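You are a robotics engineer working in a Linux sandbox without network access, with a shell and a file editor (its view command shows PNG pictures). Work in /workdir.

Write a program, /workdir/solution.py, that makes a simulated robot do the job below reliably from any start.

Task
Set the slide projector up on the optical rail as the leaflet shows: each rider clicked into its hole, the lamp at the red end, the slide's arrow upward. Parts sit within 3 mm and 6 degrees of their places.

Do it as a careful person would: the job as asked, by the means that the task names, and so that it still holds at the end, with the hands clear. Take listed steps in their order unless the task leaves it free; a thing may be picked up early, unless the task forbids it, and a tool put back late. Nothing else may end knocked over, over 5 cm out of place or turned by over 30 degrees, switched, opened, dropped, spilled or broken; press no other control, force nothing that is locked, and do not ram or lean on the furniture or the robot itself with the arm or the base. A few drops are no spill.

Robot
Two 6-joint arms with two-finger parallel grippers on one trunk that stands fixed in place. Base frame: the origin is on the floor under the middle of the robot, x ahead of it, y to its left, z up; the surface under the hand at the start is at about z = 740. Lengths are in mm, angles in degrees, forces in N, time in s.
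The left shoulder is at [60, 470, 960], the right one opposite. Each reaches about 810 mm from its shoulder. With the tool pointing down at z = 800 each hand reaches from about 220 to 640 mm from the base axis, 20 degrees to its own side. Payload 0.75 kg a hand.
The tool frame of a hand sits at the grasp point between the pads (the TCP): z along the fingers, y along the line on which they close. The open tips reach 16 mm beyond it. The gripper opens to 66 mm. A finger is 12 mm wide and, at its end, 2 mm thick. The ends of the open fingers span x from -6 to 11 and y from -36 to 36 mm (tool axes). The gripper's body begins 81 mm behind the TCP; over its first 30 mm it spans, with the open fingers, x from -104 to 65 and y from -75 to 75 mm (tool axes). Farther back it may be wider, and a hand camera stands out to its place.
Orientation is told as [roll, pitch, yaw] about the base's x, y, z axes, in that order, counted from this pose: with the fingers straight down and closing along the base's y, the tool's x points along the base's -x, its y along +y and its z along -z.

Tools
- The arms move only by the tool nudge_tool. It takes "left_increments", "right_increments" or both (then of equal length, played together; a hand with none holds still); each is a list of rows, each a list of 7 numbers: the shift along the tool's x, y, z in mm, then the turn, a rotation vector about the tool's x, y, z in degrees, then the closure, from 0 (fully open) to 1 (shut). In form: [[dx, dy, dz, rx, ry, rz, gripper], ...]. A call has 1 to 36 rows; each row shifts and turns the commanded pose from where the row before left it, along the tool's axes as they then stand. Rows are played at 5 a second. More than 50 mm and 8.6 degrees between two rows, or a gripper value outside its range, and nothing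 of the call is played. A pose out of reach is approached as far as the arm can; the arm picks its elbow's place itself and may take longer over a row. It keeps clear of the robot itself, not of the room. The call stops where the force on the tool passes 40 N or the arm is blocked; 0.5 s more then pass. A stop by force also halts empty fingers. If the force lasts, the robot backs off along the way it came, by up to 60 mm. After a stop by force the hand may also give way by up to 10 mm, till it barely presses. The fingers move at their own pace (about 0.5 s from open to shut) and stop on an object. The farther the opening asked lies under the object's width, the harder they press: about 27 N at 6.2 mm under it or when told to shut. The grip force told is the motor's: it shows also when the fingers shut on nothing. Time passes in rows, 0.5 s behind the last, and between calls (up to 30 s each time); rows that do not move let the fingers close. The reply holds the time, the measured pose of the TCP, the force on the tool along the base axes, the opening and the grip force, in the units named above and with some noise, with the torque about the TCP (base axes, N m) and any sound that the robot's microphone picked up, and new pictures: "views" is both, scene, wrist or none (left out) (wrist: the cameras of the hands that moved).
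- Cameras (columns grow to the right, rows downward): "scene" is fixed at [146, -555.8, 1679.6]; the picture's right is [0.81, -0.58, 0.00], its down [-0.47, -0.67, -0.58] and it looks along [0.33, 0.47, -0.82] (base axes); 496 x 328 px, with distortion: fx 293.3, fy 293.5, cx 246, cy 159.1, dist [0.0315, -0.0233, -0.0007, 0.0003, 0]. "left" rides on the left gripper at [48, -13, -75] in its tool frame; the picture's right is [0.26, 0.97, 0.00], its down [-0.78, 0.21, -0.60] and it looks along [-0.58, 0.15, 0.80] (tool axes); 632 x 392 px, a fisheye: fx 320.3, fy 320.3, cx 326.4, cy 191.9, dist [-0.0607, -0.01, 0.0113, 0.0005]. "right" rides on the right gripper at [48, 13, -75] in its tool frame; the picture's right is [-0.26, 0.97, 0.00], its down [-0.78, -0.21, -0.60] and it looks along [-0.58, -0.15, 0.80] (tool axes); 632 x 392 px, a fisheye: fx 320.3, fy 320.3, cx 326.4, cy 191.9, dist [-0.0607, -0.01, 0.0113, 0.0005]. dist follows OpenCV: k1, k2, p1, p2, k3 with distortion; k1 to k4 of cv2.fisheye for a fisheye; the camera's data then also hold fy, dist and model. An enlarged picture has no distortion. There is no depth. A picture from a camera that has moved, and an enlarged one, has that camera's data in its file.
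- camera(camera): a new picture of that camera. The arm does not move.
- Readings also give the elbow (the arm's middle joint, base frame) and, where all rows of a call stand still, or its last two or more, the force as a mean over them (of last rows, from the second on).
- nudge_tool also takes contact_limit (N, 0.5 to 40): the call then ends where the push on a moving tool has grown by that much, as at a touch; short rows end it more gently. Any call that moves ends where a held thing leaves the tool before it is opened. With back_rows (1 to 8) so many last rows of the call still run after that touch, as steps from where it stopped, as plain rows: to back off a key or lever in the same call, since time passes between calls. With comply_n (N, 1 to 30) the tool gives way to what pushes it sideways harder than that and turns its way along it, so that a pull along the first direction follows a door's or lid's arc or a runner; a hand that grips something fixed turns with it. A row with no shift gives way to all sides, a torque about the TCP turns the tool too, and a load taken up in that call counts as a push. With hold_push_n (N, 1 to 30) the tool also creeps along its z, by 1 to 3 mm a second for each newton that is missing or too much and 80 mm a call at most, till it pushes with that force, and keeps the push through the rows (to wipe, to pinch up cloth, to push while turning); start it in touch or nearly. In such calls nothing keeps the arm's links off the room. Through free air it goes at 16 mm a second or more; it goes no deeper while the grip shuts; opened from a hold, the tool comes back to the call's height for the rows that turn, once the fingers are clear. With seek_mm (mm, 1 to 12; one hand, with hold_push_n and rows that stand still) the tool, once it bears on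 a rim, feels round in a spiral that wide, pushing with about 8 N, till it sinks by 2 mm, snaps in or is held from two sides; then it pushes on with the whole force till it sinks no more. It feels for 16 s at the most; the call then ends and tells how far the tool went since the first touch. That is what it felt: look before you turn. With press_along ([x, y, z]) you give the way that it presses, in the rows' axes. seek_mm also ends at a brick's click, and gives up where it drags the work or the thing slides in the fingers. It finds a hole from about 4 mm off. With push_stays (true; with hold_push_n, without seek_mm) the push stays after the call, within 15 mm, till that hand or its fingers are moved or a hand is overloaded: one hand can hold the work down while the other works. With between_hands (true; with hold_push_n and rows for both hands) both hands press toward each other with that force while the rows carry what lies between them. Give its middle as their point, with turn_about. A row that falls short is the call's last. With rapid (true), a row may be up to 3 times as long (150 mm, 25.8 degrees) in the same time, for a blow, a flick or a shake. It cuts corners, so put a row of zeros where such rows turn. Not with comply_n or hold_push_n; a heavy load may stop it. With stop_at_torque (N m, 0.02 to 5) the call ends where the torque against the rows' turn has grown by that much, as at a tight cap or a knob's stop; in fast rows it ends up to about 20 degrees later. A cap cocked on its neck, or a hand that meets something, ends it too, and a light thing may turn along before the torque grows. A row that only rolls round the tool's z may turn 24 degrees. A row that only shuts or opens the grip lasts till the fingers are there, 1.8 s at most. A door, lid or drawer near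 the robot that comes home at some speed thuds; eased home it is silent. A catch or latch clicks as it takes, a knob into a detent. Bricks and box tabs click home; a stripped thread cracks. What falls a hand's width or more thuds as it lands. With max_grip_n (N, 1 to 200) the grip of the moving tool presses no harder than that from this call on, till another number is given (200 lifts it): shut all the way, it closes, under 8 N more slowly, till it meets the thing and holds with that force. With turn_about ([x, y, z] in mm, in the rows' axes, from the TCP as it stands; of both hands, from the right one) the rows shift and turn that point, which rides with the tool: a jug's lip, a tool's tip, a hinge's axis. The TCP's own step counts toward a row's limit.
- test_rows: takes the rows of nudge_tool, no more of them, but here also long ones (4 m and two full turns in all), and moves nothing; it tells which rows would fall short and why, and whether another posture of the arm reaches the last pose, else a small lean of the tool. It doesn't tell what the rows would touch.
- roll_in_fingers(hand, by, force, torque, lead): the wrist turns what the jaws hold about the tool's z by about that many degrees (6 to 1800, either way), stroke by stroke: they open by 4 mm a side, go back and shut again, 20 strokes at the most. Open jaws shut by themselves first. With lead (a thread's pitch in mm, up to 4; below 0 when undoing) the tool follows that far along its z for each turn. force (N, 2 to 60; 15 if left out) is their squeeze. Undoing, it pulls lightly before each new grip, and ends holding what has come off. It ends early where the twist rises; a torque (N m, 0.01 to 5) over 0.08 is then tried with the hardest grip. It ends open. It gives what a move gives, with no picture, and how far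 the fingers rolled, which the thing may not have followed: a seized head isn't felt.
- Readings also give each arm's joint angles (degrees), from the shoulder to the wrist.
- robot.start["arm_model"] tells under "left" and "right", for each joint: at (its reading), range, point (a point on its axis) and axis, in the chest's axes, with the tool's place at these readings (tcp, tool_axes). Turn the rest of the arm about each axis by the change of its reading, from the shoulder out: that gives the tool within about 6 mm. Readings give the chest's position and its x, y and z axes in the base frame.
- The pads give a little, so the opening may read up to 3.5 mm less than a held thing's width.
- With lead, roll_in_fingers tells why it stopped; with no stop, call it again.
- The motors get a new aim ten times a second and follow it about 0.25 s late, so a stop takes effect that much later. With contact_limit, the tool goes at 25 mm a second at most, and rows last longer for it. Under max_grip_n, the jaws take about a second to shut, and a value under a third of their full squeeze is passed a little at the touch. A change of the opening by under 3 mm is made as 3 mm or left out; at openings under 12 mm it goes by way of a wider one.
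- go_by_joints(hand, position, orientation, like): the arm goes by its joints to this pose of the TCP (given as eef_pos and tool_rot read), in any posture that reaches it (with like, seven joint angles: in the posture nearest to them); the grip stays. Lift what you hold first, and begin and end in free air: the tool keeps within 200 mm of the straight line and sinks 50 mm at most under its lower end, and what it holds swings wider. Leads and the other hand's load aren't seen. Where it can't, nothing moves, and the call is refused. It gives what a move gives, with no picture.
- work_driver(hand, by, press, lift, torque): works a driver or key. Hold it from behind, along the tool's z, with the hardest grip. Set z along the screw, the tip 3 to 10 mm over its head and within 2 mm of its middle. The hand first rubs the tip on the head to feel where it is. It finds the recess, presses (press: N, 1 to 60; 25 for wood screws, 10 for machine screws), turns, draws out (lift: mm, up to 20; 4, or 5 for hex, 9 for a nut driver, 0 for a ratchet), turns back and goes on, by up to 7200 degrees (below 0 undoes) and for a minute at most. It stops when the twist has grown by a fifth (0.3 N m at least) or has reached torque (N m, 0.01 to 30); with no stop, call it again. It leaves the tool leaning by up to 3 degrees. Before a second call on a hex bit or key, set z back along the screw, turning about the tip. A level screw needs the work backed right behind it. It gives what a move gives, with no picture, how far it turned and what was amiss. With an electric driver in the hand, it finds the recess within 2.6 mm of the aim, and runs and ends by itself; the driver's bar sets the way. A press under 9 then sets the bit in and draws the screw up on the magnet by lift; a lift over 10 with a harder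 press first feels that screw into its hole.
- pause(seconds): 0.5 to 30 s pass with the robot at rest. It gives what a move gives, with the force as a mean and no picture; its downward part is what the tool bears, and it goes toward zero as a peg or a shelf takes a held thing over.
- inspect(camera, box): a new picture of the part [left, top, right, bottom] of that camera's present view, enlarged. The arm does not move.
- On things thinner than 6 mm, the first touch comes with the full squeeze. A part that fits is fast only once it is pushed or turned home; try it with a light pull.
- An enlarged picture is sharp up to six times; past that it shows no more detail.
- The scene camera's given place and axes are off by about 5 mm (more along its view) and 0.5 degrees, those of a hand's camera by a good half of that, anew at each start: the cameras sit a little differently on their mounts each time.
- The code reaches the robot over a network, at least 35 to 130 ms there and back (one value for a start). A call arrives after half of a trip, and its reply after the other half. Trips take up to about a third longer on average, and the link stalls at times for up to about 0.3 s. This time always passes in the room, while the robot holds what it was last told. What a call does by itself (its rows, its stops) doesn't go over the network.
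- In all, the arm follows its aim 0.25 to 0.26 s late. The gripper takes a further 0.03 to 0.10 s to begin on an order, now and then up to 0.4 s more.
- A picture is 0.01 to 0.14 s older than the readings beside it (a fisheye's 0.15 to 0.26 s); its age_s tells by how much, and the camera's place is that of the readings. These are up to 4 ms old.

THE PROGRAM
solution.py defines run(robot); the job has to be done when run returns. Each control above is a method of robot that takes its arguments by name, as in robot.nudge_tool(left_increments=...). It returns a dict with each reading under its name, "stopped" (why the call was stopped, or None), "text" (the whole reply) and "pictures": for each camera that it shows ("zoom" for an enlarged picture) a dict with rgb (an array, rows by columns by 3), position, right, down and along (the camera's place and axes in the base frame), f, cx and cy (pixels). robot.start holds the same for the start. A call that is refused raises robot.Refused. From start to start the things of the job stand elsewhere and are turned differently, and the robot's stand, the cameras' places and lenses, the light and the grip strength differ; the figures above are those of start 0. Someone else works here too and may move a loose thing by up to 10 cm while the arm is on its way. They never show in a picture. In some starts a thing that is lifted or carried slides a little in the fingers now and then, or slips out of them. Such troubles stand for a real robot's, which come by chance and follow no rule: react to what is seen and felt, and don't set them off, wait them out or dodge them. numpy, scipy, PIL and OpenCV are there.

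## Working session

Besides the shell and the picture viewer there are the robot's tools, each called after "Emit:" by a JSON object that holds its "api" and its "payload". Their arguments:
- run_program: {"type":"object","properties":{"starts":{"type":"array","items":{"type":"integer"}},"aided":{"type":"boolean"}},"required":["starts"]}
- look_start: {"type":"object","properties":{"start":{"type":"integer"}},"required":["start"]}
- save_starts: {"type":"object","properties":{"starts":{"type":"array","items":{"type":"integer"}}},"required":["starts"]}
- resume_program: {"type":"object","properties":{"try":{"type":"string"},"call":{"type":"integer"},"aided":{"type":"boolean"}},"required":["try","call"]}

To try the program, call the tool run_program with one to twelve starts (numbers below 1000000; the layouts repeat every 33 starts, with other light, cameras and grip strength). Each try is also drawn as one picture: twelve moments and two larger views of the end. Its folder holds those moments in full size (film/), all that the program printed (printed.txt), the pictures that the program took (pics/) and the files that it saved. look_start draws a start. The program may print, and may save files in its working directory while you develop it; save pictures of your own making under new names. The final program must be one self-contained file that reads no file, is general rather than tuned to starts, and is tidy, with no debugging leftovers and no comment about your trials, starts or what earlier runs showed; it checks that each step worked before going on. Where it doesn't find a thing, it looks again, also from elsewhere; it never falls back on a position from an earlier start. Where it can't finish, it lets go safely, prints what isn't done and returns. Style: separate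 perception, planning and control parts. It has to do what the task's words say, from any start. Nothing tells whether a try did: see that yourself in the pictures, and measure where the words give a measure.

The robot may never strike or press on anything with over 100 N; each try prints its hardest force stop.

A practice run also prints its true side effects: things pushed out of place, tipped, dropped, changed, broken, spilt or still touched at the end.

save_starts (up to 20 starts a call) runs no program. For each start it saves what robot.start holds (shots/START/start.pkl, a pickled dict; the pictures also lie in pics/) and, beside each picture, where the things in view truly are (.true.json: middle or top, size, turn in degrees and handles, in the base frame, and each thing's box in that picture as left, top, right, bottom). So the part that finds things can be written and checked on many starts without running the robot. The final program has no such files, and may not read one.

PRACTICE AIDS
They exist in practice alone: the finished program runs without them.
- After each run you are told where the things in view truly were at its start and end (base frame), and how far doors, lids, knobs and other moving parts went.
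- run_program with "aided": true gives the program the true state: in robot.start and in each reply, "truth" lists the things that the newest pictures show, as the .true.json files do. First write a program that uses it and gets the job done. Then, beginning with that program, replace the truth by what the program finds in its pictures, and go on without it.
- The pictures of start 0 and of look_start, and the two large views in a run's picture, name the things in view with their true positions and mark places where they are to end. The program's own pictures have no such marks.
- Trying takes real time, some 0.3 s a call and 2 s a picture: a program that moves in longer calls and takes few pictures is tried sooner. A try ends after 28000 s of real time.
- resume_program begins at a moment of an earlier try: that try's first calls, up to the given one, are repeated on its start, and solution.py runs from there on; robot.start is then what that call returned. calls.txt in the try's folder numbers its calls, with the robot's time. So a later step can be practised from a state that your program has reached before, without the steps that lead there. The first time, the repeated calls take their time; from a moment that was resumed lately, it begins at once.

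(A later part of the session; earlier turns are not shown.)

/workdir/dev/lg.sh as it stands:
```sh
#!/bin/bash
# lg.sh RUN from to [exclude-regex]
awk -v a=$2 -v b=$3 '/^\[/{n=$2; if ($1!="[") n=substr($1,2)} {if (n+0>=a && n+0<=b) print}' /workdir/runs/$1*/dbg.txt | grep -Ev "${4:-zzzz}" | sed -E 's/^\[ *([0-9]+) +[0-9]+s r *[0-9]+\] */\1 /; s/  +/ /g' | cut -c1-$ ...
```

View /workdir/runs/036_start270/film.png

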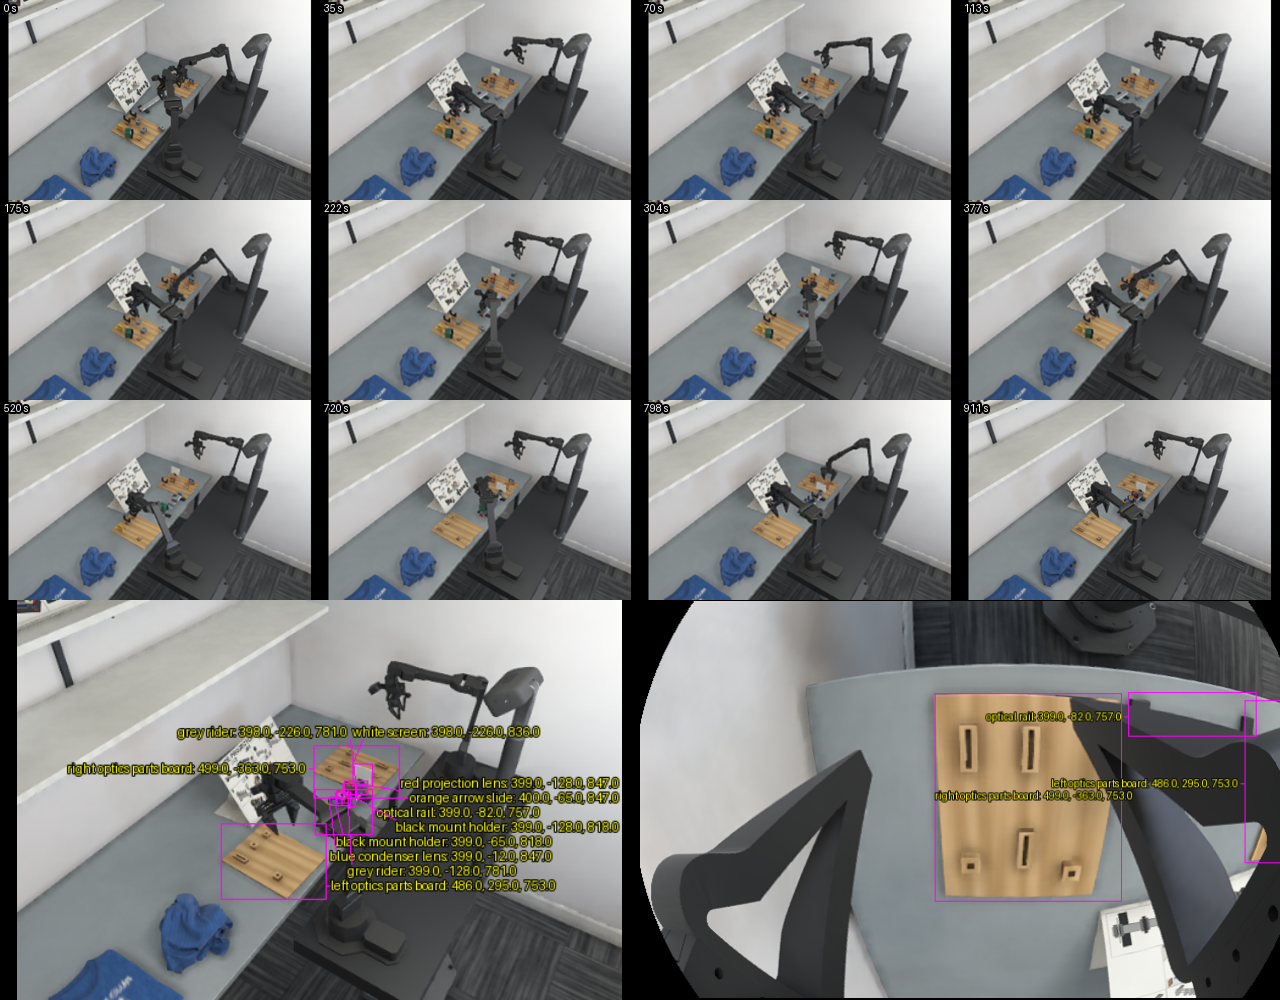

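```bash
cd /workdir && cat src/40_scene.py src/70_scout.py
```

```text
# =============================================================================
# The scene: what is known about the parts, and where the leaflet wants them
# =============================================================================

class Part:
    """One part: lost, loose, held, or in a seat.

    In a seat it is turned by its twist and short of the bottom by its gap, and up is the way that it points.
    """

    def __init__(self, kind):
        self.kind = kind
        self.frame, self.lost, self.sought = None, True, False
        self.seat, self.twist, self.gap = None, None, 0.0
        self.clicked, self.up, self.presses = False, EZ, 0
        self.failed_holds = []

    @property
    def leans(self):
        return angle_between(self.up, EZ) > (1.3 if self.kind is RIDER else 1.8)

    @property
    def is_home(self):
        if self.kind is RIDER:
            return (self.clicked and not self.leans) or (self.gap < 2 and self.presses > 2)
        return self.gap < max(2, self.kind.entry / 11) and not self.leans

    def encloses(self, kind, frame):
        """Whether a part that seems to be at this pose is really just a piece of this one."""
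        centres = apply(inverse(self.frame) @ frame, kind.shape.corners.mean(1))
        return (length(self.middle - apply(frame, kind.shape.middle)) < 12
                or kind is HOLDER and (self.kind.shape.distance(centres) < 2.5).mean() > 0.6)

    @property
    def middle(self):
        return apply(self.frame, self.kind.shape.middle)

    @property
    def corners(self):
        return apply(self.frame, self.kind.shape.corners).reshape(-1, 3)

    @property
    def stands(self):
        return fixtures(self.kind, self.frame)


class Seat:
    """The place of one part on the rail; base is the seat of the part that carries it.

    The part is brought in along the slope, which keeps the filter away from the lamp's body.
    """

    def __init__(self, kind, station, offset, base=None):
        self.kind, self.station, self.base = kind, station, base
        self.hole = shift(HOLES[station], 0, 34)
        self.frame = (self.hole if base is None else base.frame) @ offset
        self.slope = EZ + 0.3 * EX * (kind is FILTER)
        self.name = f"{kind.name} at station {station + 1}"

    def accepts(self, kind, twist):
        return (kind is self.kind and (kind is not SLIDE or twist[2, 2] > 0.5)
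                and any(np.allclose(twist, twin, atol=1e-6) for twin in kind.twins))


def leaflet():
    """All seats, in the order of the leaflet's steps; stations count from the red end."""
    riders = [Seat(RIDER, i, shift(z=-12)) for i in range(len(HOLES))]
    stems = [Seat(kind, i, shift(z=18), riders[i]) for i, kind in enumerate((LAMP, HOLDER, HOLDER, HOLDER, SCREEN))]
    mounts = [Seat(kind, i, shift(21 if stems[i].kind is LAMP else 0, 0, 42), stems[i])
              for i, kind in enumerate((FILTER, CONDENSER, SLIDE, OBJECTIVE))]
    return riders + stems + mounts


class Scene:
    def __init__(self):
        self.seats = leaflet()
        self.parts = [Part(seat.kind) for seat in self.seats]
        self.rail = Part(RAIL)
        self.empty_stands = []
        self.ground = None

    def occupant(self, seat):
        return next((part for part in self.parts if part.seat is seat), None)

    def is_filled(self, seat):
        part = self.occupant(seat)
        return part is not None and seat.accepts(part.kind, part.twist)

    def is_done(self, seat):
        return self.is_filled(seat) and self.occupant(seat).is_home

    def is_ready(self, seat):
        return seat.base is None or self.is_done(seat.base)

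    def loose(self):
        return [part for part in self.parts if not part.lost and part.seat is None]

    def mounted(self, without=None):
        return [self.rail, *(part for part in self.parts if part.seat and part is not without)]

    def column(self, station):
        """The parts that stand on each other at a station, from the rider up."""
        return [self.occupant(seat) for seat in self.seats if seat.station == station and self.occupant(seat)]

    def place_rail(self, frame):
        self.rail.frame = pose(turn(EZ * heading(frame[:3, 0])), (*frame[:2, 3], self.ground.table))
        self.rail.lost = False
        for part in self.parts:
            if part.seat:
                self.settle(part)

    def settle(self, part):
        part.frame = shift(z=0 if part.is_home else part.gap) @ self.rail.frame @ part.seat.frame @ part.twist

    def solids(self, without=None, with_lost=False):
        """Shapes and poses of everything that is known to stand on the table, but for one part."""
        parts = [part for part in [self.rail, *self.parts]
                 if part is not without and part.frame is not None and (with_lost or not part.lost)]
        return [solid for part in parts for solid in [(part.kind.shape, part.frame), *part.stands]] + self.empty_stands

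    def neighbours(self, place, without=None):
        return [(shape, frame) for shape, frame in self.solids(without)
                if length(apply(frame, shape.middle) - place) < shape.radius + 90]

    def host(self, seat):
        return self.rail if seat.base is None else self.occupant(seat.base)

    def assembly(self, origin, parts):
        """These mounted parts as one shape, counted from a pose on the rail."""
        return Shape.joined([(part.kind.shape, inverse(self.rail.frame @ origin) @ part.frame) for part in parts])

    def openings(self, part):
        """The free seats that the part fits into, with each twist that fits."""
        quarters = [spin(z=angle) for angle in (0, 90, 180, 270)]
        twists = {RIDER.entry: HALF_TURNS, HOLDER.entry: quarters, SLIDE.entry: SLIDE.twins}[part.kind.entry]
        return [(seat, twist) for seat in self.seats for twist in twists
                if seat.kind.entry == part.kind.entry and self.is_ready(seat) and self.occupant(seat) in (None, part)]

    def seats_near(self, part, frame):
        """The poses in free seats into which a part at this pose may have fallen."""
        homes = [self.rail.frame @ seat.frame @ twist for seat, twist in self.openings(part)]
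        return [home for home in homes if angle_apart(home, frame) < 30
                and length((apply(home, part.kind.shape.middle) - apply(frame, part.kind.shape.middle))[:2]) < 25]

    def floors(self, place):
        """The heights on which a part at this place may rest."""
        floor = GROUND.at(self.ground.heights, place)
        if (abs(apply(inverse(self.rail.frame), place)[:2]) < (185, 40)).all():
            return [floor, floor + 28, floor + 56]
        return [floor]

    def discover(self, kind, frame):
        """Notes that a lost part is at this pose, and forgets parts that turn out to be pieces of it."""
        found = min((part for part in self.parts if part.lost and part.kind is kind),
                    key=lambda part: 1e3 if part.frame is None else length(part.middle - frame[:3, 3]))
        self.put(found, frame)
        for part in self.loose():
            if part is not found and found.encloses(part.kind, part.frame):
                self.lose(part)
                part.frame = None

    def put(self, part, frame):
        """Notes where a part was seen, and whether that is in a seat."""
        part.frame, part.lost, part.seat, part.up = frame, False, None, EZ
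        for seat, twist in self.openings(part):
            home = self.rail.frame @ seat.frame @ twist
            miss = part.middle - apply(home, part.kind.shape.middle)
            if length(miss[:2]) < 5 and -7 < miss[2] < part.kind.entry - 5 and angle_apart(home, frame) < 8:
                part.seat, part.twist, part.gap = seat, twist, miss[2]
                self.settle(part)

    def lose(self, part):
        """Notes that a part, with all that it carried, is not where it was."""
        for other in self.parts:
            if part.seat and other.seat and other.seat.base is part.seat:
                self.lose(other)
        part.lost, part.seat, part.sought, part.clicked = True, None, False, False


def find_column(view, scene, seat):
    """Fits all the parts at a seat's station as one. Gives the fit, and how they are displaced (base frame)."""
    parts, foot = scene.column(seat.station), scene.rail.frame @ seat.hole
    others = [(part.kind.shape, part.frame) for part in scene.mounted() if part not in parts]
    fit = view.match(scene.assembly(seat.hole, parts), foot, [4, 4, 2, 3, 3, 1.5], others)
    return fit, fit.frame @ inverse(foot)
class Mover:
    """Takes one arm at a time across the table, with the other one parked."""

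    PARK = [12, -5, 92, 0, 108, 0]

    def __init__(self, arms, scene):
        self.arms, self.scene = arms, scene
        self.away = list(arms)
        self.hold = None

    def move(self, arm, frame, opening=FULL_OPENING):
        """Moves an arm to a pose. Empty fingers take the opening while they are high above everything."""
        for other in [other for other in self.away if other is not arm]:
            self.park(other)
        self.away = [arm]
        self.fly(arm, frame, opening)

    def park(self, arm):
        self.fly(arm, arm.links.forward(self.PARK), FULL_OPENING)
        self.away = [other for other in self.away if other is not arm]

    def fly(self, arm, frame, opening):
        skin = gripper_skin(arm.opening)
        if self.scene.ground is None:
            frames = [frame]
        elif self.hold and self.hold.arm is arm:
            load = apply(inverse(self.hold.grasp), self.hold.part.kind.shape.corners)
            frames = route(arm, Obstacles(self.scene, self.hold.part), frame, np.vstack([skin, *load]))
        else:
            frames = route(arm, Obstacles(self.scene), frame, np.vstack([skin, gripper_skin(opening)]))
            if abs(arm.opening - opening) > 2:
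                arm.travel(frames[:-1])
                arm.set_fingers(opening)
                frames = frames[-1:]
        arm.travel(frames, rest=1)


class Scout:
    """Moves the hand cameras about to find things."""

    LOOKOUTS = ((10, -22), (10, 3), (30, 0), (30, -22), (50, -15), (50, 5))
    OTHER_LOOKOUTS = ((18, 15), (18, -10), (40, -10), (40, 15), (58, -5))
    SIDES = ((25, 15), (-35, 20), (70, 5))

    def __init__(self, mover):
        self.mover, self.arms, self.scene = mover, mover.arms, mover.scene
        self.calibration = Calibration(self.arms)

    def look_round(self, arm, lookouts):
        views = []
        for swivel, tilt in lookouts:
            self.mover.move(arm, arm.links.forward([swivel, -5, 92, 0, 93 - tilt, 0]))
            views.append(arm.eye.glance())
        return views

    def go_to_see(self, arm, target, bearing, tilt, distance):
        obstacles = self.scene.ground and Obstacles(self.scene, self.mover.hold and self.mover.hold.part)
        self.mover.move(arm, viewpoint(arm, obstacles, target, bearing, tilt, distance))

    def spot_rail(self, views, landmark):
        """The last of these overviews that shows the bare rail, with the fit."""
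        for view in views[::-1]:
            for guess in guess_rail(view, self.calibration.table):
                guesses = [turned_like(guess, landmark.frame(0))] if landmark else [guess @ half for half in HALF_TURNS]
                fit = find_rail(view, RAIL_SHAPE, guesses, 2.5)
                if shows_rail(view, RAIL_SHAPE, fit) and (fit.count > 170 or colour_share(view, RAIL, fit.frame) > 0.1):
                    return view, fit
        return None

    def calibrate(self, arm, views, landmark=None):
        """Finds the arm's joint offsets from the rail, seen from several sides. Adds these views to the others."""
        sighting = (self.spot_rail(views, landmark)
                    or self.spot_rail(self.look_round(arm, self.OTHER_LOOKOUTS), landmark))
        if sighting is None:
            raise Trouble("the rail was not found")
        view, fit = sighting
        calibration, landmark = self.calibration, landmark or Landmark(fit.frame, 0)
        calibration.add(view, landmark, fit)
        for bearing, tilt in ((60, 30), (0, 10), (-60, 30)):
            self.go_to_see(arm, landmark.frame(calibration.table)[:3, 3] + 17 * EZ, bearing, tilt, 300)
            views.append(arm.eye.glance())
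            fit = find_rail(views[-1], RAIL_SHAPE, [landmark.frame(calibration.table)], 2)
            if shows_rail(views[-1], RAIL_SHAPE, fit):
                calibration.add(views[-1], landmark, fit)
        return landmark

    def survey(self):
        views, landmark = [], None
        for arm in self.arms:
            own = self.look_round(arm, self.LOOKOUTS)
            arm.eye.grey = table_colour(own, self.calibration.table)
            landmark = self.calibrate(arm, own, landmark)
            views += own
        frames = [landmark.frame(self.calibration.table) @ half for half in HALF_TURNS]
        redness = [sum(colour_share(view, RAIL, frame) ** 2 for view in views) for frame in frames]
        if np.ptp(redness) < 0.1:
            raise Trouble("the rail's red end was not found")
        self.scene.ground = Ground(views, self.calibration.table)
        self.scene.place_rail(frames[np.argmax(redness)])
        self.find_lost(views, 3)

    def examine(self, kind, place, guesses=()):
        """Looks closely at a place, from several sides unless one look is plain. Notes a lost part that is there."""
        arm, scene = nearest_arm(self.arms, place), self.scene
        proof = 0
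        for bearing, tilt in self.SIDES:
            self.go_to_see(arm, place, bearing, tilt, 270)
            view, others = arm.eye.study(place, kind.shape.radius + 35), scene.neighbours(place)
            found = [recognise(view, kind, place, floor, others) for floor in scene.floors(place)]
            for guess in guesses:
                fit = view.match(kind.shape, guess, [6, 6, 6, 6, 6, 6], others)
                found.append((belief(view, kind, fit, others) + proof, fit.frame))
            score, frame = max(((score * is_possible(kind.shape, frame, scene.ground.table, others), frame)
                                for score, frame in found), key=lambda entry: entry[0])
            place, guesses = apply(frame, kind.shape.middle), [frame]
            if score < 0.45 or any(part.encloses(kind, frame) for part in scene.parts if not part.lost):
                return
            if score > CERTAIN:
                scene.discover(kind, heed_arrow(view, kind, frame))
                return
            proof = (CERTAIN - LIKELY) * (score > LIKELY)

    def find_lost(self, views, spare, near=None):
        """Examines the likeliest places for the lost parts, a few more of them than parts are lost."""
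        scene, tried = self.scene, []
        for _ in range(1 + spare):
            leads = []
            for kind, count in Counter(part.kind for part in scene.parts if part.lost).items():
                places = (place for place in propose(views, kind, scene.ground, scene.solids(), near)
                          if all(other is not kind or length(spot[:2] - place[:2]) > 25 for other, spot in tried))
                leads += [(kind, place) for place in itertools.islice(places, count)]
            tried += leads
            side = next(iter(self.mover.away), self.arms[0]).side
            for kind, place in sorted(leads, key=lambda lead: -side * lead[1][1]):
                self.examine(kind, place)

    def search_for(self, part):
        """Looks for a lost part: under where it was last, round about, in its own seat, and then all over."""
        scene, shape, views = self.scene, part.kind.shape, []
        if part.frame is not None:
            fallen = lay(shape, part.frame[:3, :3], part.middle, scene.floors(part.middle)[0])
            for guess in [*scene.seats_near(part, part.frame), fallen]:
                if part.lost:
                    self.examine(part.kind, apply(guess, shape.middle), [guess])
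            place = apply(fallen, shape.middle)
            for bearing in (-40, 40) if part.lost else ():
                arm = nearest_arm(self.arms, place)
                self.go_to_see(arm, place, bearing, 0, 380)
                views.append(arm.eye.glance())
            if views:
                self.find_lost(views, 2, place)
        for seat in scene.seats:
            if part.lost and seat.kind is part.kind and scene.is_ready(seat) and not scene.occupant(seat):
                home = scene.rail.frame @ seat.frame
                self.examine(part.kind, apply(home, shape.middle), [home])
        if part.lost:
            self.find_lost([view for arm in self.arms for view in self.look_round(arm, self.OTHER_LOOKOUTS)], 4)
        part.sought = True

    def measure_rail(self, view):
        """Notes the rail's place if this overview shows it, also if it has been moved a long way."""
        scene, last = self.scene, self.scene.rail.frame
        shape = scene.assembly(spin(), scene.mounted())
        nearby = [last @ spin(z=yaw) for yaw in (-8, 0, 8)]
        farther = [[turned_like(guess, last)] for guess in guess_rail(view, scene.ground.table)]
        for guesses in (nearby, *farther):
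            fit = find_rail(view, shape, guesses, 1.5)
            if shows_rail(view, shape, fit):
                scene.place_rail(fit.frame)
                return

    def check_column(self, arm, parts):
        """Checks from beside the rail that the parts at one station are in their seats, and notes how they lean."""
        scene, corners = self.scene, np.vstack([part.corners for part in parts])
        doubted = [part for part in parts if not part.clicked]
        square = wrap(2 * (heading(scene.rail.frame[:3, 1]) - heading(parts[0].middle - arm.links.shoulder))) / 2
        for aside in (25, 55, -20):
            if not doubted:
                return
            self.go_to_see(arm, corners.mean(0), square - np.sign(square) * aside, 20, 270)
            view = arm.eye.study(corners, 15)
            whole, offset = find_column(view, scene, parts[0].seat)
            frames = {part: offset @ part.frame if part in parts else part.frame for part in scene.mounted()}
            for part in list(doubted):
                others = [(other.kind.shape, frame) for other, frame in frames.items() if other is not part]
                fit = view.match(part.kind.shape, frames[part], spread_at(part.twist, [1, 1, 2, 1, 1, 1]), others)
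                if belief(view, part.kind, fit, others) > PLAUSIBLE:
                    doubted.remove(part)
            if whole.support > PLAUSIBLE:
                [part for part in parts if part.kind is not FILTER][-1].up = whole.frame[:3, 2]
        for part in doubted:
            scene.lose(part)

    def audit(self):
        """Measures the rail's place anew with a free hand, and checks that all that was put on it is still there."""
        scene, hold = self.scene, self.mover.hold
        arms = sorted((arm for arm in self.arms if not (hold and hold.arm is arm)),
                      key=lambda arm: arm not in self.mover.away)
        scene.rail.lost = True
        for arm, bearing in itertools.product(arms, (0, 40, -40)):
            if scene.rail.lost:
                self.go_to_see(arm, scene.rail.middle, bearing, 10, 360)
                self.measure_rail(arm.eye.glance())
        if scene.rail.lost:
            raise Trouble("the rail was not found")
        columns = filter(None, map(scene.column, range(len(HOLES))))
        for parts in sorted(columns, key=lambda parts: length(parts[0].middle - arms[0].links.shoulder)):
            self.check_column(nearest_arm(arms, parts[0].middle), parts)
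```

```bash
cd /workdir && cat src/00_head.py src/12_kit.py src/15_gripper.py src/55_haul.py
```

```text
"""Builds the slide projector on the optical rail with two soft arms."""
import copy
import itertools
from collections import Counter
from functools import cache, cached_property

import cv2
import numpy as np
from scipy.optimize import least_squares
from scipy.spatial.transform import Rotation

# =============================================================================
# Geometry (mm and degrees; a pose is a 4 x 4 matrix)
# =============================================================================

EX, EY, EZ = np.eye(3)
DOWN = np.diag([-1.0, 1.0, -1.0])


def turn(vector):
    """Rotation matrix of a rotation vector."""
    return cv2.Rodrigues(np.radians(np.asarray(vector, float)))[0]


def turn_of(matrix):
    """Rotation vector of a rotation matrix or a pose."""
    return Rotation.from_matrix(matrix[:3, :3]).as_rotvec(degrees=True)


def pose(rotation=None, position=(0, 0, 0)):
    result = np.eye(4)
    if rotation is not None:
        result[:3, :3] = rotation
    result[:3, 3] = position
    return result


def shift(x=0.0, y=0.0, z=0.0):
    return pose(None, (x, y, z))


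def spin(x=0.0, y=0.0, z=0.0):
    return pose(turn((x, y, z)))


def inverse(frame):
    return pose(frame[:3, :3].T, -frame[:3, :3].T @ frame[:3, 3])


def apply(frame, points):
    return np.asarray(points, float) @ frame[:3, :3].T + frame[:3, 3]


def step_pose(step):
    """Pose of a step: three shifts, then a rotation vector."""
    return pose(turn(step[3:]), step[:3])


def step_between(start, end):
    """The step, in the axes of start, that leads to end."""
    relative = inverse(start) @ end
    return np.r_[relative[:3, 3], turn_of(relative)]


def angle_apart(start, end):
    return length(turn_of(inverse(start) @ end))


def spread_at(frame, deviations):
    """Covariance of a step in the axes of frame, given the deviations of a step of the body that carries it."""
    carry = np.kron(np.eye(2), frame[:3, :3].T)
    carry[:3, 3:] = frame[:3, :3].T @ np.radians(np.cross(np.eye(3), frame[:3, 3])).T
    return carry @ np.diag(np.square(deviations)) @ carry.T


def blend(start, end, share):
    return start @ step_pose(share * step_between(start, end))


def length(vectors):
    return np.linalg.norm(vectors, axis=-1)


def unit(vectors):
    vectors = np.asarray(vectors, float)
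    return vectors / np.maximum(length(vectors), 1e-9)[..., None]


def dot(a, b):
    return (a * b).sum(-1)


def angle_between(a, b):
    return np.degrees(np.arccos(np.clip(dot(unit(a), unit(b)), -1, 1)))


def heading(vector):
    return np.degrees(np.arctan2(vector[1], vector[0]))


def wrap(angle):
    return (angle + 180) % 360 - 180


def swing(a, b):
    """The smallest rotation that takes direction a to direction b."""
    return turn(unit(np.cross(a, b)) * angle_between(a, b))
def block(x, y, z0, z1, bevel, colour, at=0.0):
    """A box that is centred on the z axis, or lies off it along x."""
    return (at - x, at + x, -y, y, z0, z1, bevel, colour)


def collar(x, y, hole_x, hole_y, z0, z1, bevel, colour):
    """Four boxes around a hole."""
    return [(*span, z0, z1, bevel, colour) for span in (
        (-x, x, hole_y, y), (-x, x, -y, -hole_y), (hole_x, x, -hole_y, hole_y), (-x, -hole_x, -hole_y, hole_y))]


def slot_frame(at):
    """The bar and the two grooved posts that take a mount."""
    boxes = [block(7, 30, 34, 42, 0.5, "black", at)]
    for side in (-1, 1):
        boxes.append((at - 7, at + 7, *sorted((25.3 * side, 30 * side)), 42, 76, 0.5, "black"))
        boxes += [(at + x0, at + x1, *sorted((21 * side, 25.3 * side)), 42, 75, 0, "black")
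                  for x0, x1 in ((-7, -3.35), (3.35, 7))]
    return boxes


def mount_shape(colour):
    return Shape([block(3, 24.75, 2, 48, 0.5, colour), block(3, 23, 0.25, 49.75, 0.5, colour)],
                 [ring((3 * side, 0, 25), EX * side, 18.5, 20) for side in (-1, 1)])


HOLES = (-134.5, -69.5, -17.5, 45.5, 143.5)
PEG = [block(5, 5, 2.2, 34, 0, "steel"), block(3.8, 3.8, 0, 2.2, 0, "steel")]
RAIL_SHAPE = Shape(
    [(-164.5, -160, -15, 15, 12, 34, 0, "red"), (-160, 164.5, -15, 15, 12, 34, 0, "steel")]
    + [block(16, 60, 0, 12, 2.2, "black", at) for at in (-119.5, 120.5)],
    [ring((x, 0, 34), EZ, 2.8, 8) for x in HOLES], spacing=7)
RIDER_SHAPE = Shape(
    collar(16, 22, 5.2, 5.2, 18, 38, 0.5, "grey") + [block(16, 22, 12, 18, 0.5, "grey")]
    + [(-16, 16, y0, y1, 2, 12, 0, "grey") for y0, y1 in ((-22, -15.3), (15.3, 22))],
    [line((16 * side, -20, 18), (16 * side, 20, 18), EX * side, 7) for side in (-1, 1)]
    + [line((-14, 22 * side, z), (14, 22 * side, z), EY * side, 5) for side in (-1, 1) for z in (12, 18)])
HOLDER_SHAPE = Shape(slot_frame(0) + PEG)
LAMP_SHAPE = Shape(slot_frame(21) + PEG + [block(20, 25, 34, 92, 3, "green", -6)], [ring((14.2, 0, 67), EX, 16, 20)])
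SCREEN_SHAPE = Shape([block(6, 14, 34, 46, 0.7, "black"), block(2.1, 45, 40, 112, 0.7, "white")] + PEG)
SOCKET_SHAPE = Shape(collar(14, 14, 5.3, 5.3, 0, 18, 0.3, "wood"))
STAND_SHAPE = Shape([block(11, 31.4, 0, 14, 0.3, "wood")])


class Pinch:
    """A place for the fingers on a part: the axis they close along, the point between them, their gap, and a cost."""

    def __init__(self, axis, point, width, cost=0.0):
        self.axis, self.point, self.width, self.cost = axis, point, width, cost


class Kind:
    """A sort of part.

    entry is how far it slides from its first touch to its seat, sides are the directions in which
    it can lie stably, and twins the turns that leave it the same. It is held by one of its pinches,
    and pressed down with the fingertips on its crown. On the boards it stands in its fixture.
    """

    def __init__(self, name, shape, colour, entry, sides, twins, pinches, crown=None, fixture=None):
        self.name, self.shape, self.colour, self.entry = name, shape, colour, entry
        self.sides, self.twins, self.pinches, self.crown, self.fixture = sides, twins, pinches, crown, fixture


def mount_kind(name, colour):
    pinches = [Pinch(quarter[:3, 1], apply(quarter, (x, 0, 42)), 50, abs(x) / 8)
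               for quarter in QUARTERS for x in (-4, 0, 4)]
    pinches += [Pinch(EX, apply(quarter, (0, 0, 44)), 6, 1.5) for quarter in QUARTERS]
    return Kind(name, mount_shape(colour), colour, 34, [EX, -EX, -EZ], [a @ b for a in QUARTERS for b in HALF_TURNS],
                pinches, Pinch(EY, (0, 0, 50), 30), STAND_SHAPE)


HALF_TURNS = [spin(), spin(z=180)]
QUARTERS = [shift(z=25) @ spin(x=angle) @ shift(z=-25) for angle in (0, 90, 180, 270)]
RAIL = Kind("rail", RAIL_SHAPE, "red", 0, [], [spin()],
            [Pinch(EY, (x, 0, 21), 30, (x / 40) ** 2) for x in (-80, -40, 0, 40, 80)])
RIDER = Kind("rider", RIDER_SHAPE, "grey", 12, [-EZ, EX, -EX, EY, -EY], HALF_TURNS,
             [Pinch(EY, (0, 0, 26), 44, 0.1), Pinch(EX, (0, 0, 26), 32), Pinch(EX, (0, 0, 35), 32, 3)]
             + [Pinch(EY, (x, 0, z), 44, 3) for x in (-12, 12) for z in (8, 34)]
             + [Pinch(EX, (0, y, z), 32, 3) for y in (-18, 18) for z in (8, 34)]
             + [Pinch(EZ, (x, 0, 25), 26, 4) for x in (-12, 12)], Pinch(EX, (0, 0, 38), 19))
LAMP = Kind("lamp", LAMP_SHAPE, "green", 20, [-EX, EZ], [spin()],
            [Pinch(EY, (-4, 0, 62), 50), Pinch(EY, (-4, 0, 75), 50, 0.1), Pinch(EY, (3, 0, 83), 50, 0.4),
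             Pinch(EY, (-14, 0, 50), 50, 0.4), Pinch(EY, (21, 0, 58), 60, 1.5), Pinch(EX, (-6, 0, 83), 40, 0.6)]
            + [Pinch(EX, (-6, y, 83), 40, 0.8) for y in (-14, 14)] + [Pinch(EX, (1, y, 40), 54, 1.2) for y in (-18, 18)]
            + [Pinch(EZ, (3, y, 63), 58, 1.8) for y in (-17, 17)], Pinch(EY, (0, 0, 92), 16))
HOLDER = Kind("holder", HOLDER_SHAPE, "black", 20, [EX, -EX], HALF_TURNS,
              [Pinch(EX, (0, 0, 39), 14), Pinch(EY, (0, 0, 55), 60, 2)]
              + [Pinch(EY, (0, y, 64), 9, 1.2) for y in (-25.5, 25.5)], Pinch(EY, (0, 0, 76), 53), SOCKET_SHAPE)
SCREEN = Kind("screen", SCREEN_SHAPE, "white", 20, [EX, -EX], HALF_TURNS,
              [Pinch(EX, (0, 0, 78), 4), Pinch(EY, (0, 0, 23), 10, 1)]
              + [Pinch(EY, (x, 0, 33), 28, 2) for x in (-5, 5)], Pinch(EY, (0, 0, 112), 16), SOCKET_SHAPE)
FILTER = mount_kind("yellow filter", "yellow")
CONDENSER = mount_kind("blue lens", "blue")
SLIDE = mount_kind("slide", "orange")
OBJECTIVE = mount_kind("red lens", "red")
# The gripper. A finger's corners are (x, distance outward from its pad, z) in the tool frame.
FULL_OPENING = 66.0
PAD, FINGERTIP = np.array([[3.3, 0, 12], [3.3, 0, 16]])
FINGER_HULLS = (
    np.array([(8.1, 0, 16), (-1.5, 0, 16), (8.1, 2.4, 16), (-1.5, 2.4, 16),
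              (18.9, 5, -36), (18.9, 23.6, -36), (-28.5, 7.3, -60), (-28.5, 30, -60)]),
    np.array([(x, y, z) for x, z in ((19, -36), (25, -44), (26, -53), (20, -70), (-30, -70)) for y in (6, 31)]),
)


def finger_points(points, side, opening):
    return (np.asarray(points, float) + [0, opening / 2, 0]) * [1, side, 1]


def finger_outline(opening):
    """The straight edges of both fingers that a hand camera sees against the background."""
    edges = [((6, 0, 16), (0, 0, 16), 8), ((-3, 0.35, 11.8), (-25, 6.35, -50), 15),
             ((8.5, 3.25, 14), (16.65, 19.1, -25), 11)]
    return Shape([], [line(*finger_points([start, end], side, opening), -EZ, count)
                      for start, end, count in edges for side in (-1, 1)])


def finger_skin(depths, opening, count, margin=0.0):
    """Points on the inner and outer faces of both fingers, at these distances from their tips."""
    points = [(x, y, 16 - depth) for depth in depths for y in (0.096 * depth, min(2.4 + 0.41 * depth, 31))
              for x in np.linspace(-1.5 - 0.355 * depth - margin, 8.1 + 0.22 * depth + margin, count)]
    return np.vstack([finger_points(points, side, opening) for side in (-1, 1)])


def gripper_skin(opening):
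    """Points all over the fingers, the gripper's body and the wrist."""
    body = [(x, y, -81) for x in np.linspace(-104, 65, 8) for y in np.linspace(-75, 75, 7)]
    rear = [(x, y, -125) for x in (-104, -20, 65) for y in (-75, 0, 75)]
    wrist = [(x, y, -215) for x in (-45, 45) for y in (-45, 45)]
    return np.vstack([finger_skin((0, 8, 17, 27, 40, 55, 70), opening, 3), body, rear, wrist])


def opening_for(width):
    return min(width + 16, FULL_OPENING)
def rail_points(places, points):
    """Where points of the rail lie on the table, for rail places given as x, y and yaw."""
    turned = np.exp(1j * np.radians(places[..., 2:])) * (np.array(points)[:, :2] @ [1, 1j])
    return places[..., None, :2] + np.stack([turned.real, turned.imag], -1)


class RailPlanner:
    """Finds a place for the rail at which both arms reach their seats, and the moves that take it there."""

    FEET = [(x, y) for x in (-136, -104, 104, 136) for y in (-60, 60)]
    ENDS = [(x, y) for x in (-165, 165) for y in (-15, 15)]
    OUTLINE = FEET + ENDS + [(x, y) for x in (-120, -60, 0, 60, 120) for y in (-22, 22)]

    def __init__(self, scene, arms):
        self.scene, self.arms, ground = scene, arms, scene.ground
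        self.start = np.array([*scene.rail.frame[:2, 3], heading(scene.rail.frame[:3, 0])])
        self.floor, self.air = (depth_in(mask) - depth_in(~mask) for mask in (
            ground.top & (ground.boards + ground.strange == 0), ground.strange == 0))
        self.gaps = {part: clear_of([part.corners]) for part in scene.loose()
                     if length(part.middle[:2] - self.start[:2]) < 380}

    def frame(self, place):
        return pose(turn(EZ * place[2]), (*place[:2], self.scene.ground.table))

    def squeeze(self, places, margin=22):
        rooms = (GROUND.at(room, rail_points(places, points)).min(-1)
                 for room, points in ((self.floor, self.FEET), (self.air, self.ENDS)))
        return sum((np.maximum(margin - room, 0) / 8) ** 2 for room in rooms)

    def in_the_way(self, places):
        """For each loose part nearby, whether it is in the way of the rail at each place."""
        outline = rail_points(places, self.OUTLINE)
        return {part: GROUND.at(gap, outline).min(-1) < 14 for part, gap in self.gaps.items()}

    def stretch(self, places):
        """How far the arms have to stretch to bring each part to its seat."""
        cost, parts = 0, self.scene.loose()
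        for seat in self.scene.seats:
            if not self.scene.is_done(seat):
                arms = {nearest_arm(self.arms, part.middle) for part in parts if part.kind is seat.kind} or self.arms
                spots = rail_points(places, [seat.frame[:3, 3]])
                reach = np.min([length(spots[..., 0, :] - arm.links.shoulder[:2]) for arm in arms], axis=0)
                cost = cost + (np.maximum(reach - 500, 0) / 100) ** 2
        return cost + (np.maximum(100 - GROUND.at(depth_in(self.scene.ground.top), rail_points(places, self.ENDS)), 0)
                       .max(-1) / 25) ** 2

    def berth(self):
        """The best place for the rail, or None where a move would not pay."""
        places = np.stack(np.meshgrid(np.arange(340, 560, 8), np.arange(-200, 201, 8), np.arange(0, 360, 10)), -1)
        places = places[self.squeeze(places) < 0.1]
        costs = self.stretch(places) + 0.3 * sum(self.in_the_way(places).values())
        costs += abs(wrap(places[:, 2] - self.start[2])) / 90
        if len(places) == 0 or self.stretch(self.start) + 20 * self.squeeze(self.start, -4) < costs.min() + 4:
            return None
        return places[costs.argmin()].astype(float)

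    def next_move(self):
        """The hold, the rail's poses and the parts to clear for the next move; None if it stays."""
        berth = self.berth()
        if berth is None:
            return None
        middle = (self.start[:2] + berth[:2]) / 2
        spots = [self.start[:2], berth[:2]]
        for lure in (middle, *(arm.links.shoulder[:2] for arm in self.arms)):
            appeal = np.minimum(np.minimum(self.floor + 16, self.air), 182) - length(GROUND.places - lure) / 5
            spots.append(GROUND.places[np.unravel_index(
                np.where(length(GROUND.places - middle) < 150, appeal, -np.inf).argmax(), GROUND.size)])
        yaws = [self.start[2], *(berth[2] + np.arange(0, 360, 30))]
        nodes = np.array([(*spot, yaw) for spot in spots for yaw in yaws])
        steps = nodes - nodes[:, None]
        steps[..., 2] = wrap(steps[..., 2])
        paths = nodes[:, None, None] + steps[:, :, None] * np.linspace(0.1, 1, 10)[:, None]
        blockers = {part: hits.any(-1) for part, hits in self.in_the_way(paths).items()}
        links = np.where(abs(steps[..., 2]) > 125, np.inf, 3 + self.squeeze(paths).sum(-1) / 2 + length(steps) / 200)
        links += sum(hits * (1.5 if part.kind is RIDER else 12) for part, hits in blockers.items())

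        rail, frames = self.scene.rail, np.array([self.frame(node) for node in nodes])
        holds = [hold for hold in holds_of(rail, self.arms) if hold.grasp[2, 2] < -0.75]
        costs = hold_costs(holds, frames, Obstacles(self.scene, rail)) + [hold.cost / 2 for hold in holds]
        rolls = np.array([hold.arm.links.solve(frames @ hold.grasp)[:, 5] for hold in holds]).T
        pairs = np.where(abs(rolls - rolls[:, None]) < 175, costs + costs[:, None], np.inf)
        links += pairs.min(2)
        to_go = np.where((nodes == berth).all(1), 0, np.inf)
        for _ in range(3):
            to_go = np.minimum(to_go, (links + to_go).min(1))
        end = (links[0] + to_go).argmin()
        if not links[0, end] + to_go[end] < 200:
            return None
        count = int(length(steps[0, end] / [12, 12, 5])) + 2
        return (holds[pairs[0, end].argmin()],
                [self.frame(self.start + share * steps[0, end]) for share in np.linspace(0, 1, count)],
                [part for part, hits in blockers.items() if hits[0, end]])
```

```bash
cd /workdir && python3 - <<'P'
import glob,re,collections
G=collections.defaultdict(list)
for f in sorted(glob.glob('runs/03[0456]_*/dbg.txt')):
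    d=collections.defaultdict(list)
    for l in open(f):
        m=re.search(r'SEATED (.*) at station (\d) gap ([-\d.]+)',l)
        if m: d[m[1],m[2]].append(float(m[3]))
    for (k,s),v in d.items(): G[k].append((f[14:17],v))
for k,v in G.items():
    if k=='rider': continue
    import numpy as np
    last=np.array([x[1][-1] for x in v])
    print(k,len(v),'mean %.2f sd %.2f'%(last.mean(),last.std()),[x for x in v if len(x[1])>1 or x[1][-1]>1.5])
P
```

```text
holder 132 mean -0.24 sd 0.48 [('238', [-0.7, -0.8]), ('254', [0.8, -0.4]), ('254', [0.2, 0.1]), ('271', [-0.7, -0.3])]
lamp 43 mean -0.41 sd 0.63 [('252', [0.8, 0.5]), ('254', [-0.1, -0.1]), ('260', [0.3, -0.2]), ('262', [-0.1, -1.1]), ('263', [-0.1, -0.2]), ('271', [0.3, 0.6])]
screen 42 mean -0.73 sd 0.73 []
blue lens 44 mean 1.19 sd 0.36 [('238', [1.2, 1.3]), ('239', [1.6]), ('248', [1.7]), ('249', [1.7]), ('254', [0.5, 1.6]), ('256', [1.7, 1.6]), ('262', [-0.9, 1.7]), ('263', [1.6]), ('266', [1.6]), ('273', [1.6]), ('276', [1.6, 1.3])]
yellow filter 43 mean 1.52 sd 0.49 [('238', [1.8]), ('239', [9.5, 2.1]), ('244', [17.9, 3.2, 2.3]), ('245', [11.4, 2.0]), ('250', [1.8]), ('251', [1.6]), ('252', [1.6]), ('254', [5.6, 1.9]), ('255', [1.9]), ('251', [7.8, 2.7]), ('262', [1.6]), ('266', [6.4, 2.5]), ('268', [1.9]), ('270', [12.2, 1.9]), ('273', [13.4, 2.8]), ('276', [2.1]), ('278', [1.6]), ('279', [1.9])]
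slide 43 mean 1.45 sd 0.33 [('238', [1.6]), ('239', [2.0]), ('243', [1.6]), ('249', [2.1]), ('250', [1.6]), ('253', [1.7]), ('254', [1.9]), ('256', [2.0]), ('258', [1.6]), ('263', [1.6]), ('266', [2.0]), ('274', [1.9]), ('278', [2.3]), ('279', [1.6])]
red lens 44 mean 1.34 sd 0.50 [('238', [1.7]), ('239', [2.1]), ('248', [1.9]), ('249', [2.2]), ('253', [2.0]), ('258', [1.7]), ('259', [1.6]), ('263', [1.7]), ('266', [2.0]), ('267', [1.6]), ('274', [1.7]), ('278', [1.7])]
```

```bash
cd /workdir && W=170 dev/lg.sh 036_start270 505 547 "travel|fingers"
```

```text
506 match #506 yellow filter sup 0.72 n 70 col 0.96 [-0.3 0.1 -0.7 0.1 -0.4 0.2]
506 match #506 yellow filter sup 0.72 n 69 col 0.96 [-0.3 0. 5.1 0. -0.5 0.4]
506 match #506 yellow filter sup 0.58 n 74 col 0.98 [-3.2 0.5 5.9 0.9 4.3 -0.4]
506 match #506 assembly sup 0.74 n 495 [-1.8 -1. -0.8 0. -0.2 -0.1]
506 match #506 assembly sup 0.84 n 54 [ 0. -0.1 0.2 -0. -0.4 -0.2]
508 match #508 yellow filter sup 0.72 n 70 col 0.92 [ 0.2 -0.1 0.6 -0.2 0.2 0.1]
508 match #508 yellow filter sup 0.71 n 70 col 0.92 [ 0.1 -0.2 6.5 -0.3 0.1 0.2]
508 match #508 yellow filter sup 0.55 n 75 col 0.95 [-5. 0.9 3.1 0.3 2.8 -0.2]
508 match #508 assembly sup 0.79 n 436 [0.2 0.6 0.5 0.1 0.4 0.4]
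508 match #508 assembly sup 0.92 n 52 [ 0.3 -0. 0.4 -0. -1.1 -0.1]
509 inch z864.3 [ 1.1 -1.2 0.8] F [ 6.2 -7.8 1. ]
510 inch z861.4 [ 1.5 -1.1 0.3] F [ 6.5 -6.8 1.3]
511 inch z859.9 [ 0.7 0.3 -1.3] F [ 7.6 -8.7 -0.6]
512 inch z858.2 [ 1. -0. -0.3] F [ 6.6 -8.1 0.5]
513 inch z858.0 [ 0.9 -0.1 0. ] F [ 6.5 -6.6 -1.1]
514 inch z857.9 [ 0.8 -0.2 0. ] F [ 5.9 -6.4 -0.4]
515 inch z857.9 [ 0.4 -0.7 0.1] F [ 3.5 -2. -2.2]
516 inch z857.9 [ 0.4 -0.7 0.2] F [ 1.4 -2.8 -2.4]
517 inch z853.6 [-1.9 1.4 -0.4] F [ 7. -7.3 -0.2]
518 inch z849.9 [-0.5 -1.1 1.7] F [ 5. -5.5 2. ]
519 inch z849.9 [-0.6 -1.5 -0.5] F [ 5.1 -6.8 3.2]
519 offer IN [-0.6 -1.5 28. ] F [ 5.1 -6.8 3.2] spot [-0.6 -1.5 28. ]
520 match #520 yellow filter sup 0.64 n 48 col 0.95 [ 0.6 0.1 0.1 0.3 -0.7 -0.3]
520 match #520 yellow filter sup 0.63 n 48 col 0.86 [ 0.7 0.1 -0.2 0.3 -0.7 -0.4]
520 match #520 yellow filter sup 0.62 n 48 col 0.84 [ 0.7 -0. 5.7 0.3 -1. -0.4]
520 match #520 yellow filter sup 0.61 n 50 col 0.90 [ 12.6 -0.2 3.6 -0.2 -17.1 -0.2]
520 match #520 yellow filter sup 0.63 n 56 col 0.92 [ 8.1 1.2 7.4 1.7 -12.4 -1.2]
520 match #520 yellow filter sup 0.43 n 75 col 0.89 [ 1.8 3.3 0.5 3.8 -1.3 -0.3]
520 match #520 yellow filter sup 0.64 n 48 col 0.94 [-12.6 0.2 0.9 0.4 17.4 -0.6]
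520 match #520 yellow filter sup 0.63 n 48 col 0.95 [-12.8 0.1 6.9 0.4 17.1 -0.3]
520 match #520 yellow filter sup 0.61 n 48 col 0.84 [-14.6 0.1 6.7 0.4 17. -0.3]
520 match #520 yellow filter sup 0.39 n 69 col 0.96 [ 3.3 0.9 -1.9 0.2 -9.9 1.4]
520 match #520 yellow filter sup 0.49 n 56 col 0.91 [-10.2 -3.3 4. -2.1 11.4 -0.6]
520 match #520 yellow filter sup 0.49 n 52 col 0.86 [-11. -3.2 4.1 -3. 10.7 -0.7]
520 match #520 yellow filter sup 0.51 n 40 col 0.70 [-5.3 1.3 -2.6 0.8 3.9 -1. ]
520 match #520 yellow filter sup 0.51 n 48 col 0.53 [-2. 0.4 -0.2 0.5 2. -0.1]
520 match #520 yellow filter sup 0.55 n 46 col 0.86 [-7.5 0.1 5.2 0.3 2.6 0.3]
521 inch z842.6 [-1. -1.3 1.5] F [ 4.5 -6.9 4.7]
522 inch z837.1 [-0.3 -1.8 5.1] F [-4.5 5.2 3.2]
523 inch z835.2 [-0.5 -2.8 4.7] F [ 4.1 -5.9 9.4]
524 lean 8 [397.7 32.6 839.7] F [-0.2 0. 7.8]
525 lean 10 [397.1 34.6 834.2] F [-3.7 4.6 3.3]
526 lean 2 [396.8 35.2 832.9] F [-0.5 0.4 1.5]
526 home True [-1.6 -0.4 11.5] F [-0.5 0.4 1.5]
529 match #529 assembly sup 0.80 n 539 [ 0.5 -0.3 0.1 -0.1 0.1 0. ]
529 match #529 assembly sup 0.82 n 58 [-0. -0.1 -0.1 0. 0.1 -0.8]
529 match #529 yellow filter sup 0.73 n 41 col 0.87 [-0.1 -0.3 6.5 0. 1.3 0.3]
529 PUT yellow filter [398.4 35.7 858.3] tilt 1 yellow filter at station 1 [-0.1 -0.3 0. 0. 1.3 0.3] gap 12.2
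529 SEATED yellow filter at station 1 gap 12.2 lean [0. 0.]
529 press yellow filter at station 1 gap 12.2 left pinch 16 slant 11 q [ 49 37 66 8 69 -43]
531 match #531 assembly sup 0.77 n 87 [ 2.2 -0.3 -0.2 -0.4 -1.7 -0.7]
531 column 1 lean [-1.7 0.4] sup 0.77
533 inch z915.6 [ 2.8 -0.7 3.8] F [ 1.2 -2.3 2.4]
534 inch z901.6 [ 1. -0.4 -0.2] F [ 0.2 -1. 2.6]
535 inch z891.6 [0.6 0.2 0.9] F [ 1.7 -2. 2.3]
536 inch z886.6 [-0.3 1. -2.2] F [-3.8 4.9 0. ]
537 inch z882.6 [-0.5 -0.8 0.4] F [-3.2 4.5 1.1]
538 lean 5 [-0.2 -0.9] [396.6 34.7 882.4] F [-6. 6. 2.3]
539 lean 9 [ 0.1 -1.3] [396.3 34.5 880.3] F [-2.6 3.2 5.2]
540 lean 12 [ 0.2 -1.7] [395.8 34.9 874.8] F [ 0.1 -0.1 6.3]
541 lean 12 [ 0.5 -1.9] [396.1 34.7 872.2] F [-3.3 3.8 8.3]
542 lean 12 [ 0.4 -1.8] [396.8 33.9 872.1] F [ 1.5 -1.5 10.2]
543 lean 2 [397.6 34.9 872.5] F [-3.6 3.4 -0.1]
546 match #546 assembly sup 0.81 n 476 [ 0.1 0.3 -0.4 -0.1 0. 0. ]
546 match #546 assembly sup 0.64 n 66 [ 0.9 -0.1 1.4 0.3 -2. -0.9]
546 match #546 yellow filter sup 0.90 n 35 col 0.51 [ 0.3 0. -4.2 0.5 0.1 0.7]
546 PUT yellow filter [398.5 35.3 848. ] tilt 1 yellow filter at station 1 [0.1 0. 1.9 0.5 0.1 0.7] gap 1.9
546 SEATED yellow filter at station 1 gap 1.9 lean [0. 0.]
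546 plan blue lens [ 409.7 -438.1 774.7] 0.2 right pinch 1 slant 16 q [ -4 19 121 23 43 -109] -> blue lens at station 2 right pinch 1 slant 15 q [ 50 41 64 11 64 -43]
```

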